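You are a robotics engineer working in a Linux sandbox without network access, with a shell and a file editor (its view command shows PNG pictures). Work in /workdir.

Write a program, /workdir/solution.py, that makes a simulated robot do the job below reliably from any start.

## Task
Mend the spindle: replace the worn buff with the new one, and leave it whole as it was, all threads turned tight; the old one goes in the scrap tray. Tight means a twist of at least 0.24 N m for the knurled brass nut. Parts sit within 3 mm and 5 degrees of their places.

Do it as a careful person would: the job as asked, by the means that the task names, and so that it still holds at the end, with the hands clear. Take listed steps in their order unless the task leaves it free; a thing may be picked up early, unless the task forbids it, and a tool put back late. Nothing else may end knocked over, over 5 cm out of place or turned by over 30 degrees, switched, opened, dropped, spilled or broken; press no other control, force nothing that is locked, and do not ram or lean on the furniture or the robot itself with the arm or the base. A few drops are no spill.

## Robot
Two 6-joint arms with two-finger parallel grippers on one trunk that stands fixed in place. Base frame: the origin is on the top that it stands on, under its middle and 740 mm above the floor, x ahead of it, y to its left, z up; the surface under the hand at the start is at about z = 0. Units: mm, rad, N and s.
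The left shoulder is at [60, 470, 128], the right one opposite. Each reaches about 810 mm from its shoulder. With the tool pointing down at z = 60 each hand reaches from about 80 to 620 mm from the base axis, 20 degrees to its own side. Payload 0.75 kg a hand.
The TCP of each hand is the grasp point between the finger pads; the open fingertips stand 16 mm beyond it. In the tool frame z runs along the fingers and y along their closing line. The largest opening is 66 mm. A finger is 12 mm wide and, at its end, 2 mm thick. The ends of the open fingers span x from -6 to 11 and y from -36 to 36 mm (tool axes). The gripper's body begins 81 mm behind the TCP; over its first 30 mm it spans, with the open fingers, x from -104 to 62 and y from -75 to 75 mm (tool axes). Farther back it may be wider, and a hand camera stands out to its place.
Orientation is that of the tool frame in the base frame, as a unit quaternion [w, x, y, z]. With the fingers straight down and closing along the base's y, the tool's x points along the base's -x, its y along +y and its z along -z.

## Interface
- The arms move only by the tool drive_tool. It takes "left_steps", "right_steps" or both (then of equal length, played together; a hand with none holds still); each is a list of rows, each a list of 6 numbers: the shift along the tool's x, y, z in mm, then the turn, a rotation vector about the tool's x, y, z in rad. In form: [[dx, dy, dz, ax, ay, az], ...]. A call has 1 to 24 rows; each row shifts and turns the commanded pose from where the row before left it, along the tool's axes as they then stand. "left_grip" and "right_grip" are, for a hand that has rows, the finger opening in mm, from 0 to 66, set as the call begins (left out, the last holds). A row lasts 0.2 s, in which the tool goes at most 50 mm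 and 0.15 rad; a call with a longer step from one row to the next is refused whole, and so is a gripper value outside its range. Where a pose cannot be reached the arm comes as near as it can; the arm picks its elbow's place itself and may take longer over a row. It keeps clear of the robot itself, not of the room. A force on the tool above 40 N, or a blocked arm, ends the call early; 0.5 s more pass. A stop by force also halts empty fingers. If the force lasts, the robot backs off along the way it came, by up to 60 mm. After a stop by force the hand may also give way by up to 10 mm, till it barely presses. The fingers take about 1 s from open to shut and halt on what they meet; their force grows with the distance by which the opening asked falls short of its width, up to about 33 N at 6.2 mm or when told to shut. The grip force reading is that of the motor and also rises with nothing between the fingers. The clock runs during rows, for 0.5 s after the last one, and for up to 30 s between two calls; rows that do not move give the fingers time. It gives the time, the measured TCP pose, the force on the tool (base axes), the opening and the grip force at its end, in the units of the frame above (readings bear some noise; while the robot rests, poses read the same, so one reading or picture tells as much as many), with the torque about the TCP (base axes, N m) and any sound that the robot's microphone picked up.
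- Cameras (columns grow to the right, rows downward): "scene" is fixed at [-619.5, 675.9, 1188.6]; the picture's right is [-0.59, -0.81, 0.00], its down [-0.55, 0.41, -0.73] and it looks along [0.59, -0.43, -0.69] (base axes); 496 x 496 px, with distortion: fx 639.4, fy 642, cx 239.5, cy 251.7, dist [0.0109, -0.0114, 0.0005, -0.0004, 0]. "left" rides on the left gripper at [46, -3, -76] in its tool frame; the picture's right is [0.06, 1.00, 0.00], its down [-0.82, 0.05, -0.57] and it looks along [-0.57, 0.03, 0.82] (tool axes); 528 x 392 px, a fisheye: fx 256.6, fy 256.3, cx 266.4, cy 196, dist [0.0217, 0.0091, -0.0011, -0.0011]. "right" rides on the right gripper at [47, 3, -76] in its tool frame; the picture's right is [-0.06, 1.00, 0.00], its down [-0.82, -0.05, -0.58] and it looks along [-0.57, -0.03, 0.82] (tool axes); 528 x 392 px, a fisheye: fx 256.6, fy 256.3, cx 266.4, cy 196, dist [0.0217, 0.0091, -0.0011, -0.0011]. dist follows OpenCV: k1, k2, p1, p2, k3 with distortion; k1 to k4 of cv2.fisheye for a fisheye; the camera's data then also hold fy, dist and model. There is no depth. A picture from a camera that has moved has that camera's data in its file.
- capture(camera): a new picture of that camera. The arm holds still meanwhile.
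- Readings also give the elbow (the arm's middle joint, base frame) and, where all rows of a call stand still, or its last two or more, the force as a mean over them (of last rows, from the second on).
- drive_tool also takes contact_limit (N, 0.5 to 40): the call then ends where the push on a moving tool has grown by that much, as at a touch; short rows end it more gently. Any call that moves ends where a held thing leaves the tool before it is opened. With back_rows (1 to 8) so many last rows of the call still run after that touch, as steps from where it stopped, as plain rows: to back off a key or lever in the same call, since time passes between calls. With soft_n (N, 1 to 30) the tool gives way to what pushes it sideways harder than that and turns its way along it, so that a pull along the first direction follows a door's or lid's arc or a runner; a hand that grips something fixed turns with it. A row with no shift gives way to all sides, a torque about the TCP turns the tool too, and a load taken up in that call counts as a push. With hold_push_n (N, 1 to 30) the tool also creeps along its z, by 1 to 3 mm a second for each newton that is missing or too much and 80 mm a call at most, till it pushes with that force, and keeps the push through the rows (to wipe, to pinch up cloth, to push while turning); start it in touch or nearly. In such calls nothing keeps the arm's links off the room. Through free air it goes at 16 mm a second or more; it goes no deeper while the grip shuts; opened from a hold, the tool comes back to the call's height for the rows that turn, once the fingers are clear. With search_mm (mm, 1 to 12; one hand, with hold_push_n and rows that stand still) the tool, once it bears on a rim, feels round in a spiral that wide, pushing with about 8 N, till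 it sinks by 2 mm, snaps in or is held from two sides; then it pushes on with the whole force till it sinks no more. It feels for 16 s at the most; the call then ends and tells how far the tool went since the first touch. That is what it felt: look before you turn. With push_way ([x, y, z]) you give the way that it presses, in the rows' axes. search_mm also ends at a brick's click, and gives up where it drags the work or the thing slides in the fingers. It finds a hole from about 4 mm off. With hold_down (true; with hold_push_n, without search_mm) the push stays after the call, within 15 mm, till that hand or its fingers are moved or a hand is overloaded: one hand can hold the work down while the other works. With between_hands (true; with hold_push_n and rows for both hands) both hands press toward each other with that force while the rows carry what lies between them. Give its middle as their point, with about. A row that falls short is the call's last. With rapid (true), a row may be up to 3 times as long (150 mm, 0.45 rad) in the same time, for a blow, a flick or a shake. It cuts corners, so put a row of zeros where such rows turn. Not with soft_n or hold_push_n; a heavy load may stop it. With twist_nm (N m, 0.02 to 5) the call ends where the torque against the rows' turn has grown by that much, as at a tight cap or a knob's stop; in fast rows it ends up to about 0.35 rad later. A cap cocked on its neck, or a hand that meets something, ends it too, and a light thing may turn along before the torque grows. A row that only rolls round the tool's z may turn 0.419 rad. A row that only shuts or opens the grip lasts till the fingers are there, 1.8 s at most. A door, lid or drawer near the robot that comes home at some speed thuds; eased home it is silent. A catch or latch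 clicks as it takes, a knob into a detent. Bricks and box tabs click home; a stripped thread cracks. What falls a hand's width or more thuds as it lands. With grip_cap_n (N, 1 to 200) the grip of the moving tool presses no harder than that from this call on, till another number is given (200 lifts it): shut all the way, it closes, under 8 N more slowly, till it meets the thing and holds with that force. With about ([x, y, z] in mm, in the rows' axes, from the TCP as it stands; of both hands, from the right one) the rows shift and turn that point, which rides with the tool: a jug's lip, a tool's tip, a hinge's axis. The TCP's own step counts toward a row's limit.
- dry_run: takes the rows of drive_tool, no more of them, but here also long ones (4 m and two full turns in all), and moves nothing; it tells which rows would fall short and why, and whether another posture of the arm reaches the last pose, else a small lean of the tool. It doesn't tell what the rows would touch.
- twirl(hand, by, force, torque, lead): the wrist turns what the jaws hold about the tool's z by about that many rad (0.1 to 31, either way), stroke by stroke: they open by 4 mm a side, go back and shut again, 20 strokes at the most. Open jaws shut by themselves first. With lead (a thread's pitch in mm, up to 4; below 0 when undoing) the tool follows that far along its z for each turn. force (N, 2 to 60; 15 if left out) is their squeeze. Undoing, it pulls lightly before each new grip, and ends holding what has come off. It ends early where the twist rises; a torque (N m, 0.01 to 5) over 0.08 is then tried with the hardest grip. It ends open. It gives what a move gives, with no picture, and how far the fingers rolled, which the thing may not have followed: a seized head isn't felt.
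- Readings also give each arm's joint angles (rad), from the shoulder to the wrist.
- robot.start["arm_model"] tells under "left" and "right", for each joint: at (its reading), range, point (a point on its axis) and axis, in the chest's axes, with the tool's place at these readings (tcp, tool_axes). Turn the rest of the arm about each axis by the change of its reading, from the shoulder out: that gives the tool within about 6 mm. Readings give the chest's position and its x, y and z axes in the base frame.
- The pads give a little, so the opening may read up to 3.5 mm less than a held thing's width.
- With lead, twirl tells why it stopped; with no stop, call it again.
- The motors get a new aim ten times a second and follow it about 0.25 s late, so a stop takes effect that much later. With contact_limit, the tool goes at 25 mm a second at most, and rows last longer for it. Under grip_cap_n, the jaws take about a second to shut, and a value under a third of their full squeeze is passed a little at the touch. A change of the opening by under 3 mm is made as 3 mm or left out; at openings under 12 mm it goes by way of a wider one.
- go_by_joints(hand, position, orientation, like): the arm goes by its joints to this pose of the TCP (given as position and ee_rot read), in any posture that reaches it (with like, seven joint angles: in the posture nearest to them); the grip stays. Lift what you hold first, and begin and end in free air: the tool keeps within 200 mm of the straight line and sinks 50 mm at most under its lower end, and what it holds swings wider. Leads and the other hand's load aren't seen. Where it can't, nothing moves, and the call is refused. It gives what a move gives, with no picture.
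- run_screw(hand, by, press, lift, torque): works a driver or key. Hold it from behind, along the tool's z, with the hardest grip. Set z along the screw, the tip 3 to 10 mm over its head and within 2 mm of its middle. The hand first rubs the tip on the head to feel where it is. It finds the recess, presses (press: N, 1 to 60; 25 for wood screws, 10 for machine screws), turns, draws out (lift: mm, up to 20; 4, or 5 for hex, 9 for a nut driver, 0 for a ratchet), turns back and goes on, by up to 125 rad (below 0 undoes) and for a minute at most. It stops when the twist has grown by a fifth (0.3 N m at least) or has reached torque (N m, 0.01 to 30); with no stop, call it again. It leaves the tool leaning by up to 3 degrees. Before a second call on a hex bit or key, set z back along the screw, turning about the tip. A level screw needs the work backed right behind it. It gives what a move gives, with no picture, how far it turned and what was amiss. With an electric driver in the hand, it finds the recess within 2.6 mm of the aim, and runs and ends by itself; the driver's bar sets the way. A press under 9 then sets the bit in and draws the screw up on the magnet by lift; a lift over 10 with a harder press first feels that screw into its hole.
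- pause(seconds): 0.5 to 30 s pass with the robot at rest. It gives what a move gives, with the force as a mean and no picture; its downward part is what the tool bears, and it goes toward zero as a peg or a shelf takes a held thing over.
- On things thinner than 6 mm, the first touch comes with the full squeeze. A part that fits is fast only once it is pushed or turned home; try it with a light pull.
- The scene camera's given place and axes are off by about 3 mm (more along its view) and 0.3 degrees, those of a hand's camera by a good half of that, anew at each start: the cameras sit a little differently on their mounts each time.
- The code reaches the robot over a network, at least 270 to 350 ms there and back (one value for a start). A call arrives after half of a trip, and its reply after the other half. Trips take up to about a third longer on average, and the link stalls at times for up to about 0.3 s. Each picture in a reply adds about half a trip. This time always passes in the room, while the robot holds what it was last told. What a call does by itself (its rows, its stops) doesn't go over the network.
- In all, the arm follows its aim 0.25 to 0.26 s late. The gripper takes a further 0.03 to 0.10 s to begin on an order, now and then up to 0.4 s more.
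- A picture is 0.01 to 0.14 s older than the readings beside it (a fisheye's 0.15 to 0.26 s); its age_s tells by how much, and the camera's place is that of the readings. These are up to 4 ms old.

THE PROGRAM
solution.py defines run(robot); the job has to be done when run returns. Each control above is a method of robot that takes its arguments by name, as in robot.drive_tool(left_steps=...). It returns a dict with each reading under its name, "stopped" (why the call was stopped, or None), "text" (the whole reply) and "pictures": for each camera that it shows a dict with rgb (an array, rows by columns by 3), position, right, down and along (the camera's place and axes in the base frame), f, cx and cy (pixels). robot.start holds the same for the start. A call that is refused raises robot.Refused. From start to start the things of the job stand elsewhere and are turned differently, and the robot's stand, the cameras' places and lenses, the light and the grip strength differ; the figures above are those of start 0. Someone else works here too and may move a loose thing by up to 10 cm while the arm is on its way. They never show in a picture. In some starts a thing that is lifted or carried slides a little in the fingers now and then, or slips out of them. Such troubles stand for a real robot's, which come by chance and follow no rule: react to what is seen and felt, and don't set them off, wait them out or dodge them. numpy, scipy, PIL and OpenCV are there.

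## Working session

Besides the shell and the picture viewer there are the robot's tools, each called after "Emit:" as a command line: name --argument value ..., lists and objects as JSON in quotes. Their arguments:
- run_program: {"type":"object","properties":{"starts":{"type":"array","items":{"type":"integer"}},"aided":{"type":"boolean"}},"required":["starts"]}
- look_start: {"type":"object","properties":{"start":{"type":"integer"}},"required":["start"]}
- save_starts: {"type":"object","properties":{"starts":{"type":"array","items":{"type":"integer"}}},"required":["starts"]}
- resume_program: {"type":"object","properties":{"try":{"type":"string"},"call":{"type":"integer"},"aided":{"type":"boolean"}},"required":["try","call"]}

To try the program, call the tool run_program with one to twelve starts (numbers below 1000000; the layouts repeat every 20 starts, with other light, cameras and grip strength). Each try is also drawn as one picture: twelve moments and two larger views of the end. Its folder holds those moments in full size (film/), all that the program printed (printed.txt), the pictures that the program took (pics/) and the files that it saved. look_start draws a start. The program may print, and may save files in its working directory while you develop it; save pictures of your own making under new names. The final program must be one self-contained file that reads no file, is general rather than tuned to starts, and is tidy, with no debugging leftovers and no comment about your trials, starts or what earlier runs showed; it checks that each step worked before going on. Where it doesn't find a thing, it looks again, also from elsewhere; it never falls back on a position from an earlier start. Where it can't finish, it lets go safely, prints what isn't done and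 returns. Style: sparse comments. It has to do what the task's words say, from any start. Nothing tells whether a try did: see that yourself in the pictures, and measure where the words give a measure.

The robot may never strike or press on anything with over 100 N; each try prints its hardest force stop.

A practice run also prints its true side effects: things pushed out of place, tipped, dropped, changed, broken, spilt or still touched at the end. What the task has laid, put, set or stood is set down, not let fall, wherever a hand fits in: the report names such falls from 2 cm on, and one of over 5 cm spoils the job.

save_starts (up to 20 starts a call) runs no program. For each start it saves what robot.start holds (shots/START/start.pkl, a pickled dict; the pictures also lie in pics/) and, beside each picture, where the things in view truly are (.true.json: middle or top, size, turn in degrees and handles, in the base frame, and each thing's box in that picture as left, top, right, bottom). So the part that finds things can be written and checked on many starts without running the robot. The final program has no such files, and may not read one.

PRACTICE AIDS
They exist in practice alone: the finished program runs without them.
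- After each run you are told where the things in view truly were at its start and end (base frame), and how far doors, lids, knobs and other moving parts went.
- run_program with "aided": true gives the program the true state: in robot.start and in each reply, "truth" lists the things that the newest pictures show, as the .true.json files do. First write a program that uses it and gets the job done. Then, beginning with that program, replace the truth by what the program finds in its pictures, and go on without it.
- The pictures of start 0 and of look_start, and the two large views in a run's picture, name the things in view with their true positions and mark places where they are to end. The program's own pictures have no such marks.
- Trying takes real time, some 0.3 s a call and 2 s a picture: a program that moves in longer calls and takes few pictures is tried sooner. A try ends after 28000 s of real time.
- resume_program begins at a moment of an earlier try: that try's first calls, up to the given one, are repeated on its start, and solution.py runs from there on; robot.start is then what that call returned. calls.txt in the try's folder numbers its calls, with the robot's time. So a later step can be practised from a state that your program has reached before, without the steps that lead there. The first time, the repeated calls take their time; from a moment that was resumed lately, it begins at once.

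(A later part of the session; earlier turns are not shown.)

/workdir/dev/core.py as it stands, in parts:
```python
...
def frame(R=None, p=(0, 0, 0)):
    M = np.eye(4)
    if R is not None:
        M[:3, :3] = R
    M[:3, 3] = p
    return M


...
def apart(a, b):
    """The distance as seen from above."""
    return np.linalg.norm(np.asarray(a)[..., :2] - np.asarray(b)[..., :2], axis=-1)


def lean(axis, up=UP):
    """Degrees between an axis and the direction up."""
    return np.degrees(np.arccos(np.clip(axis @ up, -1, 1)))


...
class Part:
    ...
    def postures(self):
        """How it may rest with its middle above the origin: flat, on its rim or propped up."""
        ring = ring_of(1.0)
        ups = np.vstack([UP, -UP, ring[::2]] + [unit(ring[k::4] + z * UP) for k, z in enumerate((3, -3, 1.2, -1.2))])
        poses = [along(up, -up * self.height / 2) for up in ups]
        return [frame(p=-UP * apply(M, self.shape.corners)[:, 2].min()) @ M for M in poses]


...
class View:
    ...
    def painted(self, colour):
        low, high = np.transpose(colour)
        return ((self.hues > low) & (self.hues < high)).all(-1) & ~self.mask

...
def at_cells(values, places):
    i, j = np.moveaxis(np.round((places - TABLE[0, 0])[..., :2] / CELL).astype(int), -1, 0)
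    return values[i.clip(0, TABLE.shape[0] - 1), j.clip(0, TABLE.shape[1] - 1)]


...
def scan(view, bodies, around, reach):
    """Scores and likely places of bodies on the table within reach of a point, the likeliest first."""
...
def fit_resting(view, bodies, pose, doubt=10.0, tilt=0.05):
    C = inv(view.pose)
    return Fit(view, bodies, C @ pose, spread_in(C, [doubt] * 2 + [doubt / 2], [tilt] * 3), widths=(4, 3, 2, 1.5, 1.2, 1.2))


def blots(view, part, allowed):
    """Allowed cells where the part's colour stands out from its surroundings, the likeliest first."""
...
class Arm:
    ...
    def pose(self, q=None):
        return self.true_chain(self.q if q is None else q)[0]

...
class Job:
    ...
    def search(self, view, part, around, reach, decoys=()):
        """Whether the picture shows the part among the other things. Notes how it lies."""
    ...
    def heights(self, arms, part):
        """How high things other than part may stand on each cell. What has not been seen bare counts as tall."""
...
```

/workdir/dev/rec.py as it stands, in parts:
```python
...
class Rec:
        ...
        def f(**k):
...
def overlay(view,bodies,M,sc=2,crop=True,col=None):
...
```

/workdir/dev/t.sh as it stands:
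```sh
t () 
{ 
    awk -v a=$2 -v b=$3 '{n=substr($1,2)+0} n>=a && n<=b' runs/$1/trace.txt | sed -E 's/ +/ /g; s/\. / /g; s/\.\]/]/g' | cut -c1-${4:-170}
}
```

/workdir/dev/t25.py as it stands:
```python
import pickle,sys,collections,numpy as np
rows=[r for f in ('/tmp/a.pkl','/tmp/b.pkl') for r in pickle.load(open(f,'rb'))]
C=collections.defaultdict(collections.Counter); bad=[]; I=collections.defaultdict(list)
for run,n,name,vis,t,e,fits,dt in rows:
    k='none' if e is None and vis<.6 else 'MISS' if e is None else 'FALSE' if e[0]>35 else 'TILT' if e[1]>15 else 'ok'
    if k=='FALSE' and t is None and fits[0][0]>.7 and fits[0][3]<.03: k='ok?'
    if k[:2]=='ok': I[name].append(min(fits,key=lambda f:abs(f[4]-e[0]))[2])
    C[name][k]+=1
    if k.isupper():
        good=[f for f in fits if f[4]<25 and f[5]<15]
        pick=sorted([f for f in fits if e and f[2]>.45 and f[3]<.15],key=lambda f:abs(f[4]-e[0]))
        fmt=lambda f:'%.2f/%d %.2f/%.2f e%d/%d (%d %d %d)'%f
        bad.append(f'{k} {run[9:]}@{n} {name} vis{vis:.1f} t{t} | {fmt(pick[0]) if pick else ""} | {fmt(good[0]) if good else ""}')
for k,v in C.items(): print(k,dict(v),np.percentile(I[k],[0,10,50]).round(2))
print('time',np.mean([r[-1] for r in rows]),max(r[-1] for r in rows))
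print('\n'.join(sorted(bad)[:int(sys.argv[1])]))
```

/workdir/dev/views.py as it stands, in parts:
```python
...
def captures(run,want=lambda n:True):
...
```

```bash
cd /workdir && ls runs/030_start0 | head -50; cat dev/rec.py | head -150
```

```text
calls.pkl
calls.txt
core.py
exp.py
film
film.png
ov
pics
plan.txt
printed.txt
solution.py
state_104.pkl
state_119.pkl
state_42.pkl
state_51.pkl
state_95.pkl
trace.txt
truth.txt
"""dev-only recorder: wraps the robot, logs calls, saves fit overlays and states"""
import pickle, numpy as np, cv2, os, time, shutil, io
np.set_printoptions(suppress=True,precision=2,linewidth=220)
class Rec:
    def __init__(s,robot,replay=None,first=0):
        s.old=[]; s.first=first
        s._r=robot; s.start=robot.start
        if replay:
            s.start,old=pickle.load(open(f'/workdir/runs/{replay[0]}/calls.pkl','rb')); s.old=old[:replay[1]-first]
        s.Refused=robot.Refused; s.calls=[]; s.f=open('trace.txt','w'); s.truth=s.start.get('truth'); s.clock=0
        global REC; REC=s
    def count(s): return s.first+len(s.calls)
    def __getattr__(s,name):
        def f(**k):
            try:
                if len(s.calls)<len(s.old):
                    n,_,r=s.old[len(s.calls)]
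                    assert n==name,('replay differs',len(s.calls),n,name)
                    if isinstance(r,str): raise s.Refused(r)
                else: r=getattr(s._r,name)(**k)
            except s.Refused as e:
                s.calls.append((name,k,e)); log('REFUSED',name,e); raise
            s.calls.append((name,k,r))
            if r.get('truth') and name=='capture':
                s.truth=r['truth']
                with open('truth.txt','a') as g: print(s.count(),'; '.join('%s %s t%s'%(t['name'].split()[-1] if 'worn' not in t['name'] else 'worn',[int(c) for c in t['centre']],t['tilt']) for t in s.truth if 'centre' in t),file=g)
            s.clock=r.get('clock',s.clock)
            extra=[l for l in r['text'].split('\n') if not l.startswith(('left_','right_','chest','clock','taken','stops so far','left joints allow','right joints allow','stopped in'))]
            if r.get('stopped') or extra and extra!=['every row is in reach']: log('  #',name,str(r.get('stopped'))[:90],str(extra)[:250])
            return r
        return f
    def save(s):
        s.f.flush(); pickle.dump((s.start,[(n,k,r if isinstance(r,dict) else str(r)) for n,k,r in s.calls]),open('calls.pkl','wb'))
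REC=None; JOB=None
def log(*a):
    print(f'[{REC.count()} {REC.clock:.0f}s]',*a,file=REC.f); REC.f.flush()
def overlay(view,bodies,M,sc=2,crop=True,col=None):
    P,uv,n=view.outline(M,bodies)
    im=cv2.resize(view.rgb[...,::-1],None,fx=sc,fy=sc,interpolation=cv2.INTER_CUBIC)
    if len(uv):
        miss,c=view.nearest_edges(uv,n,1.2)
        for p,ok in zip(uv,(np.abs(miss)<.9)&(c>4)):
            cv2.circle(im,tuple(int(v) for v in np.round((p+.5)*sc-.5)),1,(0,255,0) if ok else (255,0,255),-1)
        if crop:
            lo=np.maximum((uv.min(0)-25)*sc,0).astype(int); hi=((uv.max(0)+25)*sc).astype(int); im=im[lo[1]:hi[1],lo[0]:hi[0]]
    return im
def shot(tag,view,bodies,M,**k):
    os.makedirs('ov',exist_ok=True); cv2.imwrite(f'ov/{REC.count():04d}_{tag}.jpg',overlay(view,bodies,M,**k))
note=log
def snap(tag,view,bodies,M):
    if len(REC.calls)>=len(REC.old): shot(tag,view,bodies,M)
def state(a,s,tag=''):
    import core
    r=a.reply; k=a.side; M=a.pose(); o=a.outward(a.where()); B=np.array([o,np.cross(core.UP,o),core.UP])
    log(tag,B@(a.where()-s),'tilt',np.degrees(B@M[:3,:3]@a.hold.axis)[:2].round(1),'gap',r[k+'_finger_gap'],'F',(B@r.get(k+'_mean force',r[k+'_wrist_force'])).round(0),'M',B@r[k+'_moment'],'q6 %.2f'%a.q[5])
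class P(pickle.Pickler):
    def persistent_id(s,o):
        return 'robot' if isinstance(o,Rec) else None
    def reducer_override(s,o):
        if type(o).__name__=='View':
            return object.__new__,(type(o),),{k:v for k,v in vars(o).items() if k not in ('tones','floats','ridges','hues')}
        return NotImplemented
def freeze(job,path):
    with open(path,'wb') as f: P(f).dump(job)
def thaw(run,n,robot):
    class U(pickle.Unpickler):
        def persistent_load(s,i): return robot
    j=U(open(f'/workdir/runs/{run}/state_{n}.pkl','rb')).load()
    import core
    stack,new=core.make_parts(); fresh={p.name:p for p in stack+[new]}
    for p in j.parts:
        f=fresh[p.name]
        for k,v in vars(f).items():
            if k not in vars(p) or k=='shape': setattr(p,k,v)
    for a in j.arms:
        if not hasattr(a.hold,'up'): a.hold.up=core.UP
    for a in j.arms:
        if not hasattr(a.hold,"side"): a.hold.side=np.array([0,1.,0])
    return j
def mark(job,*a):
    log('==',*a)
    if len(REC.calls)>=len(REC.old): freeze(job,f'state_{REC.count()}.pkl')
def entry(job,fn,d='/workdir/dev'):
    if fn:
        g={}; exec(compile(open(d+'/exp.py').read(),'exp.py','exec'),g); g[fn](job)
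    else: job.finish()
def guarded(robot,base,n,fn):
    import traceback, core
    for f in ('core.py','exp.py'): shutil.copy('/workdir/dev/'+f,f)
    open('plan.txt','w').write(repr((base,n,fn)))
    robot=Rec(robot,None,n)
    try:
        if base: job=thaw(base,n,robot); entry(job,fn)
        elif fn: entry(core.Job(robot),fn)
        else: core.run(robot)
        log('END')
        if base: freeze(job,f'state_{robot.count()}.pkl')
    except Exception as e:
        log('FAILED',repr(e),[(f.name,f.lineno) for f in traceback.extract_tb(e.__traceback__)][1:]); print('FAILED',repr(e))
        try: robot.capture(camera='scene')
        except Exception: pass
    finally: robot.save()
def where(e):
    import traceback
    return [(f.name,f.lineno) for f in traceback.extract_tb(e.__traceback__)][1:]
def yaw():
    return [t['yaw'] for t in REC.truth or [] if 'nut' in t['name']]
```

```bash
cd /workdir && . dev/t.sh; t 030_start0 110 175 200; tail -3 runs/030_start0/truth.txt; echo; t 030_start4 36 95 200; tail -2 runs/030_start4/truth.txt
```

```text
[111 242s] confirm new buff 0.81/306 [ 1.22 -0.31 -0.69] z -0.7 tilt 0.4
[114 250s] at [0.24 4.19 0.15] tilt [-0.1 -0.3] gap 61.9 F [ 3 -0 -2] M [0.04 0.11 0 ] q6 0.18
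[115 252s] grip new buff 38.1 33.2
[117 255s] held new buff 0.79/263 [-1.25 0.1 -0.47] [ 0.03 0.31 -0.02] gap 38.1
[117 255s] spot left [195 135 0] room 22
[118 258s] # drive_tool stopped in row 6 (left hand): the held thing left the tool; the commanded pose is now the []
[119 259s] == slipped
[124 268s] fallen 0.88/361 [139 -12 2 2] 0.74/0.02 0.86/361 [139 -12 1 1] 0.74/0.02
[125 268s] way left 42 deg 0.0 cost 1
[129 279s] fallen
[132 288s] fallen 0.79/336 [141 -14 -1 1] 0.73/0.01 0.78/336 [141 -14 -1 1] 0.73/0.02 0.66/249 [139 -16 11 21] 0.68/0.01
[133 288s] way left 42 deg 0.0 cost 2
[137 302s] fallen
[140 311s] fallen 0.68/158 [388 116 45 87] 0.71/0.11
[144 327s] sight 0.86/1074 [-1.51 0.48 1.06] q45 [0.03 1.56] 0
[146 331s] sight 0.84/1326 [ 0.61 -0.39 1.39] q45 [0.01 0.52] 0
[148 334s] sight 0.85/939 [-0.03 -0.03 0.25] q45 [0.03 1.17] 0
[151 344s] fallen
[153 352s] fallen
[155 357s] fallen 0.62/308 [-85 -26 43 128] 0.95/0.52
[157 366s] fallen 0.66/254 [153 12 30 169] 0.63/0.39
[160 376s] fallen
[162 382s] fallen
[164 390s] fallen
[166 398s] fallen
[168 404s] fallen
[170 410s] fallen
[172 417s] fallen
[172 417s] FAILED new buff the new buff was not found [('bring', 1080), ('recover', 1123), ('find', 1205)] [([138, -9, 16], 0)]
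168 buff [138, -9, 16] t0; brush [260, 0, 88] t0; burnisher [260, 0, 134] t0; flange [260, 0, 155] t0; nut [260, 0, 170] t0; worn [260, 0, 56] t0; leaflet [445, 340, 133] t0; tray [270, -330, 18] t0
170 buff [138, -9, 16] t0; brush [260, 0, 88] t0; burnisher [260, 0, 134] t0; flange [260, 0, 155] t0; nut [260, 0, 170] t0; worn [260, 0, 56] t0; leaflet [445, 340, 133] t0; tray [270, -330, 18] t0
172 buff [138, -9, 16] t0; brush [260, 0, 88] t0; burnisher [260, 0, 134] t0; flange [260, 0, 155] t0; nut [260, 0, 170] t0; worn [260, 0, 56] t0; leaflet [445, 340, 133] t0; tray [270, -330, 18] t0

[37 79s] # drive_tool None ['heard: thud']
[41 92s] DROPPED new buff 95 [175 -35 0] [([177, 49, 16], 180)]
[41 92s] == dropped new buff
[45 99s] fallen 0.87/241 [155 38 36 178] 0.99/0.01 0.86/241 [155 38 36 179] 0.99/0.01 0.83/242 [156 38 36 178] 0.99/0.01
[46 99s] way left 42 deg 0.0 cost 0
[50 111s] fallen
[53 120s] fallen 0.86/239 [157 37 33 177] 0.99/0.00 0.84/240 [157 37 34 177] 1.00/0.00 0.77/240 [160 40 33 146] 0.98/0.00
[54 120s] way left 42 deg 0.0 cost 0
[58 133s] fallen
[61 141s] fallen
[63 150s] fallen
[65 156s] fallen
[67 162s] fallen 0.68/174 [ -66 -178 40 124] 1.00/0.55
[69 169s] fallen 0.63/156 [ 219 -123 29 35] 0.09/0.16
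[72 178s] sight 0.87/1082 [ 2.41 -1.81 0.58] q45 [0.07 1.77] 0
[74 182s] sight 0.83/1336 [ 0.3 0.35 -0.47] q45 [-0 0.64] 0
[76 186s] sight 0.87/958 [-0.3 0.03 1.38] q45 [0.08 1.42] 0
[78 190s] fallen
[80 196s] fallen
[82 203s] fallen 0.63/151 [-100 46 31 25] 0.38/0.41
[84 210s] fallen
[86 216s] fallen
[88 221s] fallen
[90 227s] fallen
[90 227s] FAILED new buff the new buff was not found [('recover', 1123), ('find', 1205)] [([177, 49, 16], 180)]
[94 235s] END
88 buff [177, 49, 16] t180; brush [310, 100, 88] t0; burnisher [310, 100, 134] t0; flange [310, 100, 155] t0; nut [310, 100, 170] t0; worn [310, 100, 56] t0; leaflet [488, 500, 133] t0; tray [320, -230, 18] t0
90 buff [177, 49, 16] t180; brush [310, 100, 88] t0; burnisher [310, 100, 134] t0; flange [310, 100, 155] t0; nut [310, 100, 170] t0; worn [310, 100, 56] t0; leaflet [488, 500, 133] t0; tray [320, -230, 18] t0
```

```bash
cd /workdir && cat > dev/t26.py <<'E'
from views import *
import cv2
ims=[]
for spec in sys.argv[2:]:
    run,n=spec.split('@'); n=int(n)
    for k,job,arm,view,truth in captures(run,lambda m:m==n):
        p=[q for q in job.parts if q.name==sys.argv[1]][0]
        im=view.rgb[...,::-1].copy()
        m=view.painted(p.paint)
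        im2=im.copy(); im2[m]=(0,255,0); im2[view.mask]//=2
        ims.append(np.vstack([im,im2]))
        print(spec,truth.get(p.name),view.pose[:3,3].round())
cv2.imwrite('/workdir/view/a.png',np.hstack(ims))
E
cd dev && python3 t26.py 'new buff' 030_start0@129 030_start0@137 030_start4@50; cd ..; . dev/t.sh; for s in 2 7 17; do grep -n -A8 DROPPED runs/030_start$s/trace.txt | tail -12 | cut -c1-170; echo; done
```

```text
030_start0@129 (array([141.25, -15.32,  16.  ]), 0) [126.  79. 151.]
030_start0@137 (array([141.25, -15.32,  16.  ]), 0) [126.  77. 150.]
030_start4@50 (array([156.57,  39.37,  16.  ]), 180) [126. 121. 150.]
16:[43 96s] DROPPED new buff 115 [295.  95.   0.] [([310, 106, 44], 97)]
17-[43 96s] == dropped new buff
18-[47 102s]    fallen 0.62/250 [469.  85.  45. 135.] 1.00/0.75
19-[49 110s]    fallen
20-[51 119s]    fallen
21-[53 127s]    fallen 0.68/228 [497. 126.  42. 141.] 1.00/0.86
22-[55 135s]    fallen 0.60/212 [304.  74.  41. 150.] 0.69/0.21
23-[57 143s]    fallen
24-[59 151s]    fallen

20:[42 98s] DROPPED new buff 115 [115.  25.   0.] [([123, 23, 45], 97)]
21-[42 98s] == dropped new buff
22-[46 106s]    fallen 0.73/253 [113.  31.  44.  83.] 0.74/0.06
23-[47 106s] way left 42 deg 0.0 cost 5
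24-[51 118s]    fallen
25-[54 127s]    fallen
26-[56 135s]    fallen 0.81/328 [116.  13.  43.  96.] 0.69/0.00
27-[57 135s] way left 42 deg 0.0 cost 5
28-[61 149s]    fallen

16:[42 97s] DROPPED new buff 115 [130. -25.   0.] [([137, -38, 45], 90)]
17-[42 97s] == dropped new buff
18-[46 105s]    fallen 0.69/253 [132. -28.  45.  89.] 0.70/0.00
19-[47 105s] way left 42 deg 0.0 cost 1
20-[51 118s]    fallen
21-[54 128s]    fallen
22-[56 136s]    fallen 0.66/280 [389.  59.  42. 140.] 0.53/0.36
23-[58 144s]    fallen
24-[60 151s]    fallen 0.67/253 [134. -39.  47. 172.] 0.60/0.00
```

View /workdir/view/a.png

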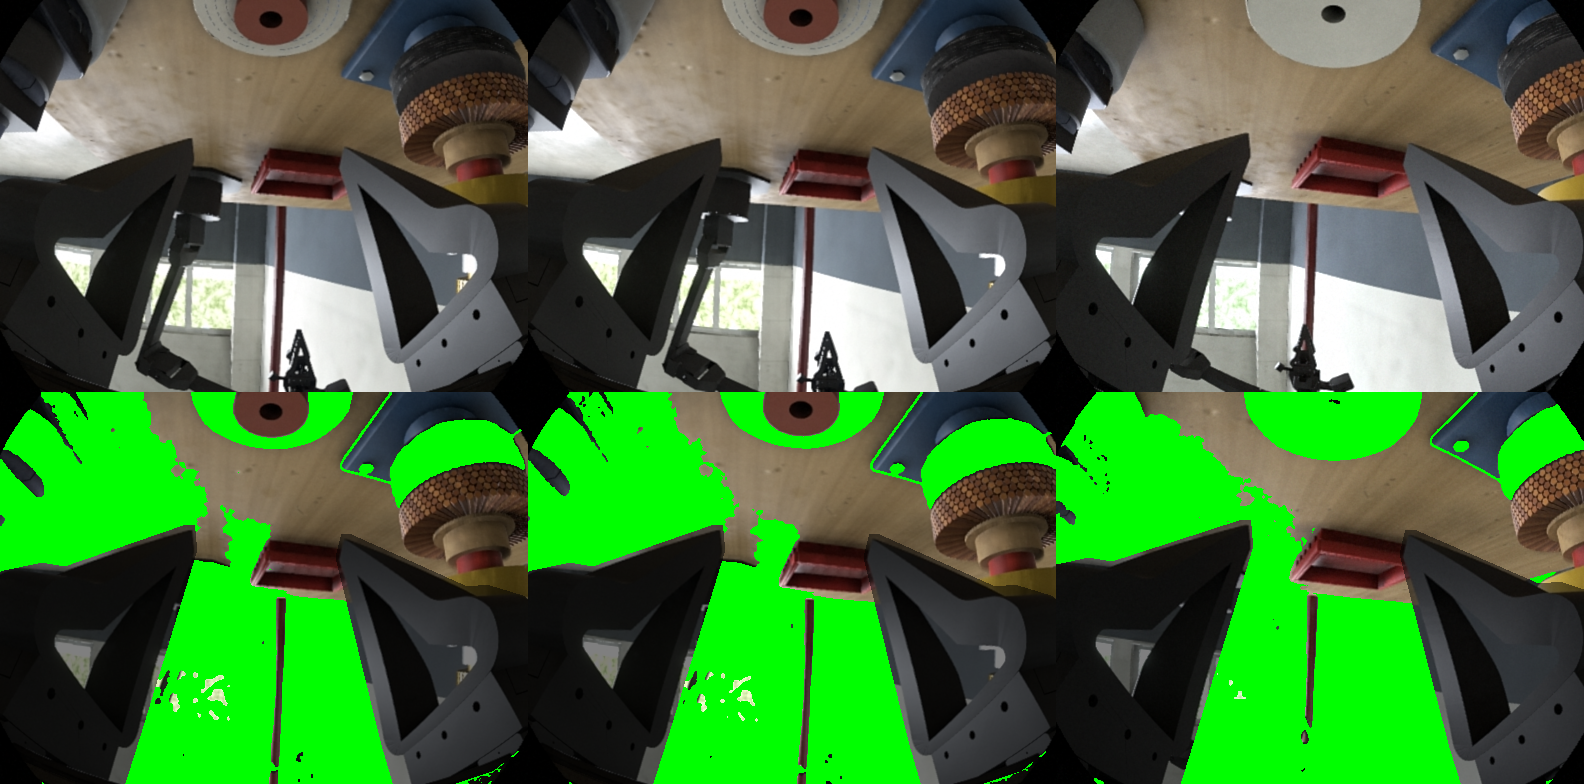

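```bash
cd /workdir/dev && python3 t26.py 'new buff' 030_start2@47 030_start2@49 030_start2@55; cp ../view/a.png ../view/b.png;  python3 t26.py 'new buff' 030_start7@54 030_start17@54 030_start17@60; head -3 ../runs/030_start2/truth.txt | cut -c1-400
```

```text
030_start2@47 (array([295.52,  93.12,  44.  ]), 97) [201. 231. 317.]
030_start2@49 (array([295.52,  93.12,  44.  ]), 97) [304. 219. 317.]
030_start2@55 (array([295.52,  93.12,  44.  ]), 97) [ 97. 269. 405.]
030_start7@54 (array([113.79,  27.59,  45.  ]), 97) [176. 138. 319.]
030_start17@54 (array([132.87, -28.81,  45.  ]), 90) [194.  95. 321.]
030_start17@60 (array([132.87, -28.81,  45.  ]), 90) [102. 291. 413.]
3 buff [248, 323, 16] t0; brush [210, 50, 88] t0; burnisher [210, 50, 134] t0; flange [210, 50, 155] t0; nut [210, 50, 170] t0; worn [210, 50, 56] t0; tray [220, -280, 18] t0; leaflet [503, 218, 133] t0
5 buff [248, 323, 16] t0; brush [210, 50, 88] t0; burnisher [210, 50, 134] t0; flange [210, 50, 155] t0; nut [210, 50, 170] t0; worn [210, 50, 56] t0; leaflet [503, 218, 133] t0; tray [220, -280, 18] t0
7 buff [248, 323, 16] t0; brush [210, 50, 88] t0; burnisher [210, 50, 134] t0; flange [210, 50, 155] t0; nut [210, 50, 170] t0; worn [210, 50, 56] t0; leaflet [503, 218, 133] t0; tray [220, -280, 18] t0
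```

View /workdir/view/b.png

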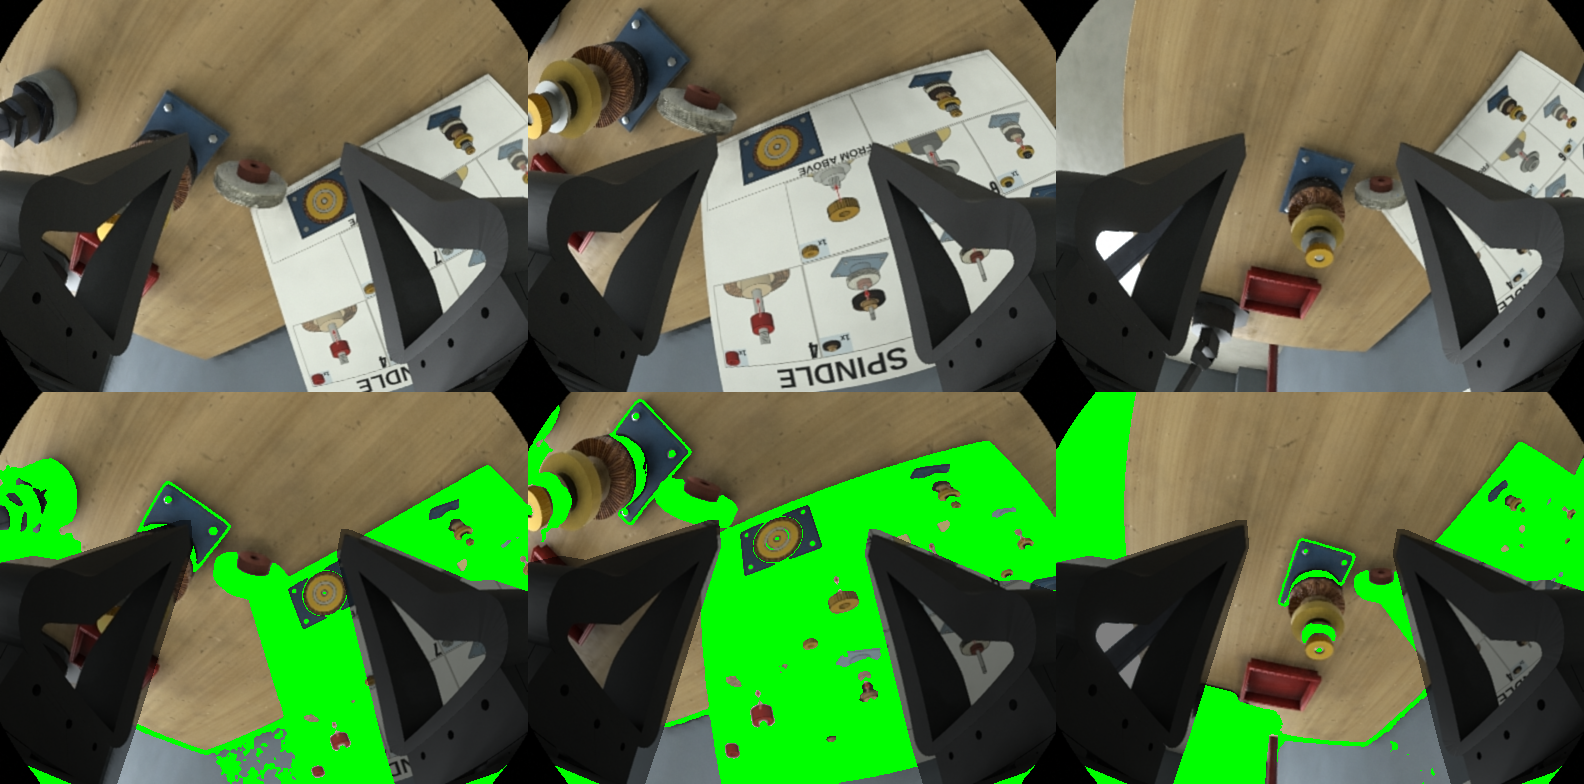

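View /workdir/view/a.png

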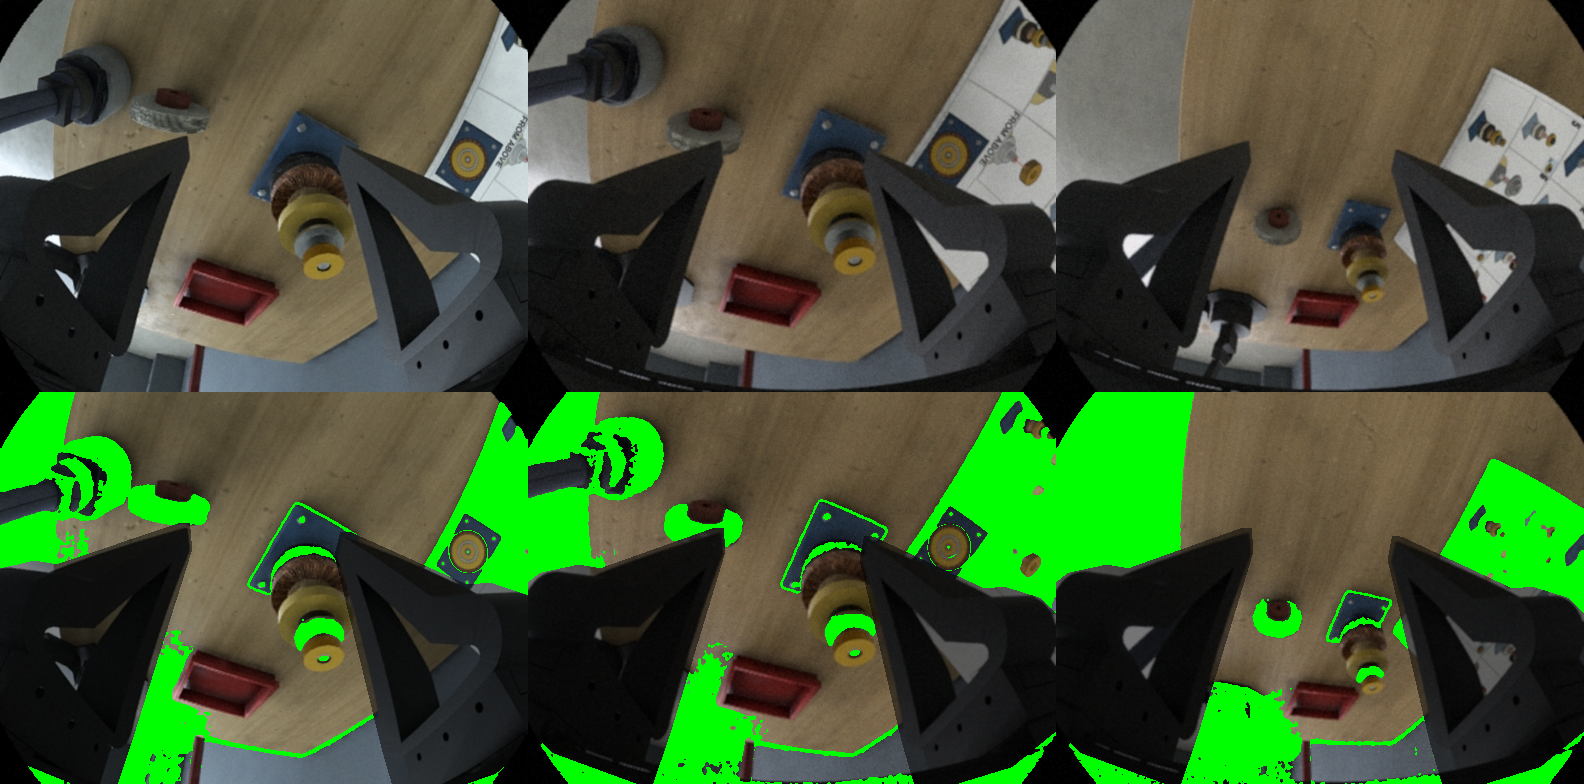

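```bash
cd /workdir/dev && (python3 t24.py /tmp/a.pkl '030_start?' & python3 t24.py /tmp/b.pkl '030_start1?' ; wait) 2>&1 | tail; python3 t25.py 60; ls -d ../runs/030*
```

```text
new buff {'ok': 33, 'MISS': 25, 'none': 13, 'TILT': 3} [0.56 0.7  1.  ]
time 5.062599981153333 6.203127384185791
MISS 0@151 new buff vis1.0 t0 |  | 
MISS 0@157 new buff vis1.0 t0 |  | 0.90/370 0.72/0.31 e10/1 (148 -7 3)
MISS 0@51 new buff vis0.6 t0 |  | 
MISS 0@99 new buff vis1.0 t0 |  | 
MISS 17@51 new buff vis0.6 t90 |  | 
MISS 17@54 new buff vis0.8 t90 |  | 
MISS 17@56 new buff vis0.8 t90 |  | 
MISS 17@58 new buff vis1.0 t90 |  | 
MISS 17@65 new buff vis0.7 t90 |  | 
MISS 2@47 new buff vis1.0 t97 |  | 
MISS 2@49 new buff vis0.9 t97 |  | 
MISS 2@51 new buff vis0.8 t97 |  | 
MISS 2@53 new buff vis1.0 t97 |  | 
MISS 2@55 new buff vis1.0 t97 |  | 
MISS 2@57 new buff vis0.8 t97 |  | 
MISS 2@59 new buff vis1.0 t97 |  | 
MISS 2@68 new buff vis1.0 t97 |  | 0.91/230 1.00/0.15 e7/0 (294 76 47)
MISS 2@74 new buff vis1.0 t97 |  | 0.96/227 1.00/0.17 e6/0 (295 75 47)
MISS 2@76 new buff vis0.7 t97 |  | 0.95/237 1.00/0.24 e10/0 (303 68 48)
MISS 7@54 new buff vis1.0 t97 |  | 
MISS 7@61 new buff vis0.7 t97 |  | 
MISS 7@66 new buff vis1.0 t97 |  | 
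MISS 7@68 new buff vis1.0 t97 |  | 
MISS 7@70 new buff vis1.0 t97 |  | 
MISS 7@83 new buff vis0.8 t97 |  | 
TILT 17@60 new buff vis1.0 t90 | 0.67/253 0.60/0.00 e18/82 (134 -38 47) | 
TILT 2@80 new buff vis0.5 t97 | 0.73/142 0.96/0.12 e28/31 (311 98 39) | 0.73/138 0.99/0.13 e19/13 (305 98 46)
TILT 7@64 new buff vis1.0 t97 | 0.60/251 0.62/0.07 e5/81 (114 26 56) | 
../runs/030_start0
../runs/030_start17
../runs/030_start19
../runs/030_start2
../runs/030_start4
../runs/030_start7
```

```bash
cd /workdir/dev && cat > t27.py <<'E'
from views import *
import cv2
from rec import overlay
ims=[]
for spec in sys.argv[2:]:
    run,n=spec.split('@'); n=int(n)
    for k,job,arm,view,truth in captures('030_start'+run,lambda m:m==n):
        p=[q for q in job.parts if q.name==sys.argv[1]][0]
        c,t=truth[p.name]
        job.search(view,p,np.array([200.,0,0]),450)
        allowed=job.heights(job.arms,p)<36
        bl=blots(view,p,allowed)
        F=[]
        for M in p.postures():
            for _,pl in scan(view,[(p.shape,M)],c*[1,1,0],0):
                F.append(fit_resting(view,[(p.shape,frame())],frame(p=pl)@M,12,.15))
        F.sort(key=lambda f:-f.support*(f.count>100))
        print(spec,'t',t,'blots',apart(bl,c)[:6].round(),'allowed',at_cells(allowed,c),['%.2f/%d l%d'%(f.support,f.count,lean((view.pose@f.pose)[:3,2])) for f in F[:3]])
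        im=overlay(view,[(p.shape,frame())],F[0].pose,sc=3); o=np.zeros((400,400,3),np.uint8); im=im[:400,:400]; o[:im.shape[0],:im.shape[1]]=im; ims.append(o)
while len(ims)%4: ims.append(ims[0]*0)
cv2.imwrite('/workdir/view/a.png',np.vstack([np.hstack(ims[k:k+4]) for k in range(0,len(ims),4)]))
E
python3 t27.py 'new buff' 0@151 0@99 17@54 17@58 2@47 2@49 2@53 2@59 7@54 7@66 7@68 7@70
```

```text
0@151 t 0 blots [433. 195. 464. 298. 396. 440.] allowed True ['0.93/366 l1', '0.92/366 l1', '0.92/366 l1']
0@99 t 0 blots [441. 215. 417. 300. 385.  21.] allowed True ['0.90/364 l1', '0.89/365 l1', '0.89/365 l1']
17@54 t 90 blots [252. 380. 369. 431. 455. 600.] allowed True ['0.86/302 l90', '0.74/213 l89', '0.56/213 l136']
17@58 t 90 blots [ 67. 360. 248. 450. 212. 453.] allowed True ['0.84/367 l89', '0.84/367 l90', '0.78/253 l89']
2@47 t 97 blots [226.  55. 360. 324. 450. 399.] allowed True ['0.84/345 l97', '0.73/257 l82', '0.47/252 l162']
2@49 t 97 blots [193. 360. 179.  39. 374. 539.] allowed True ['0.83/331 l96', '0.47/256 l88', '0.39/349 l41']
2@53 t 97 blots [353. 385. 702.  66. 409. 307.] allowed True ['0.86/368 l97', '0.86/367 l97', '0.72/254 l82']
2@59 t 97 blots [ 53. 342. 374. 226. 370. 325.] allowed True ['0.96/307 l96', '0.87/194 l83', '0.59/224 l160']
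7@54 t 97 blots [261. 355. 428. 481. 521. 611.] allowed True ['0.81/335 l97', '0.52/260 l89', '0.43/186 l88']
7@66 t 97 blots [ 48. 288. 559. 424. 428. 206.] allowed True ['0.85/353 l97', '0.84/354 l97', '0.77/255 l82']
7@68 t 97 blots [548. 427. 660. 365. 498. 210.] allowed True ['0.81/283 l98', '0.57/165 l94', '0.55/205 l154']
7@70 t 97 blots [146.  83. 548. 430. 452. 737.] allowed True ['0.59/371 l97', '0.59/371 l97', '0.53/255 l156']
```

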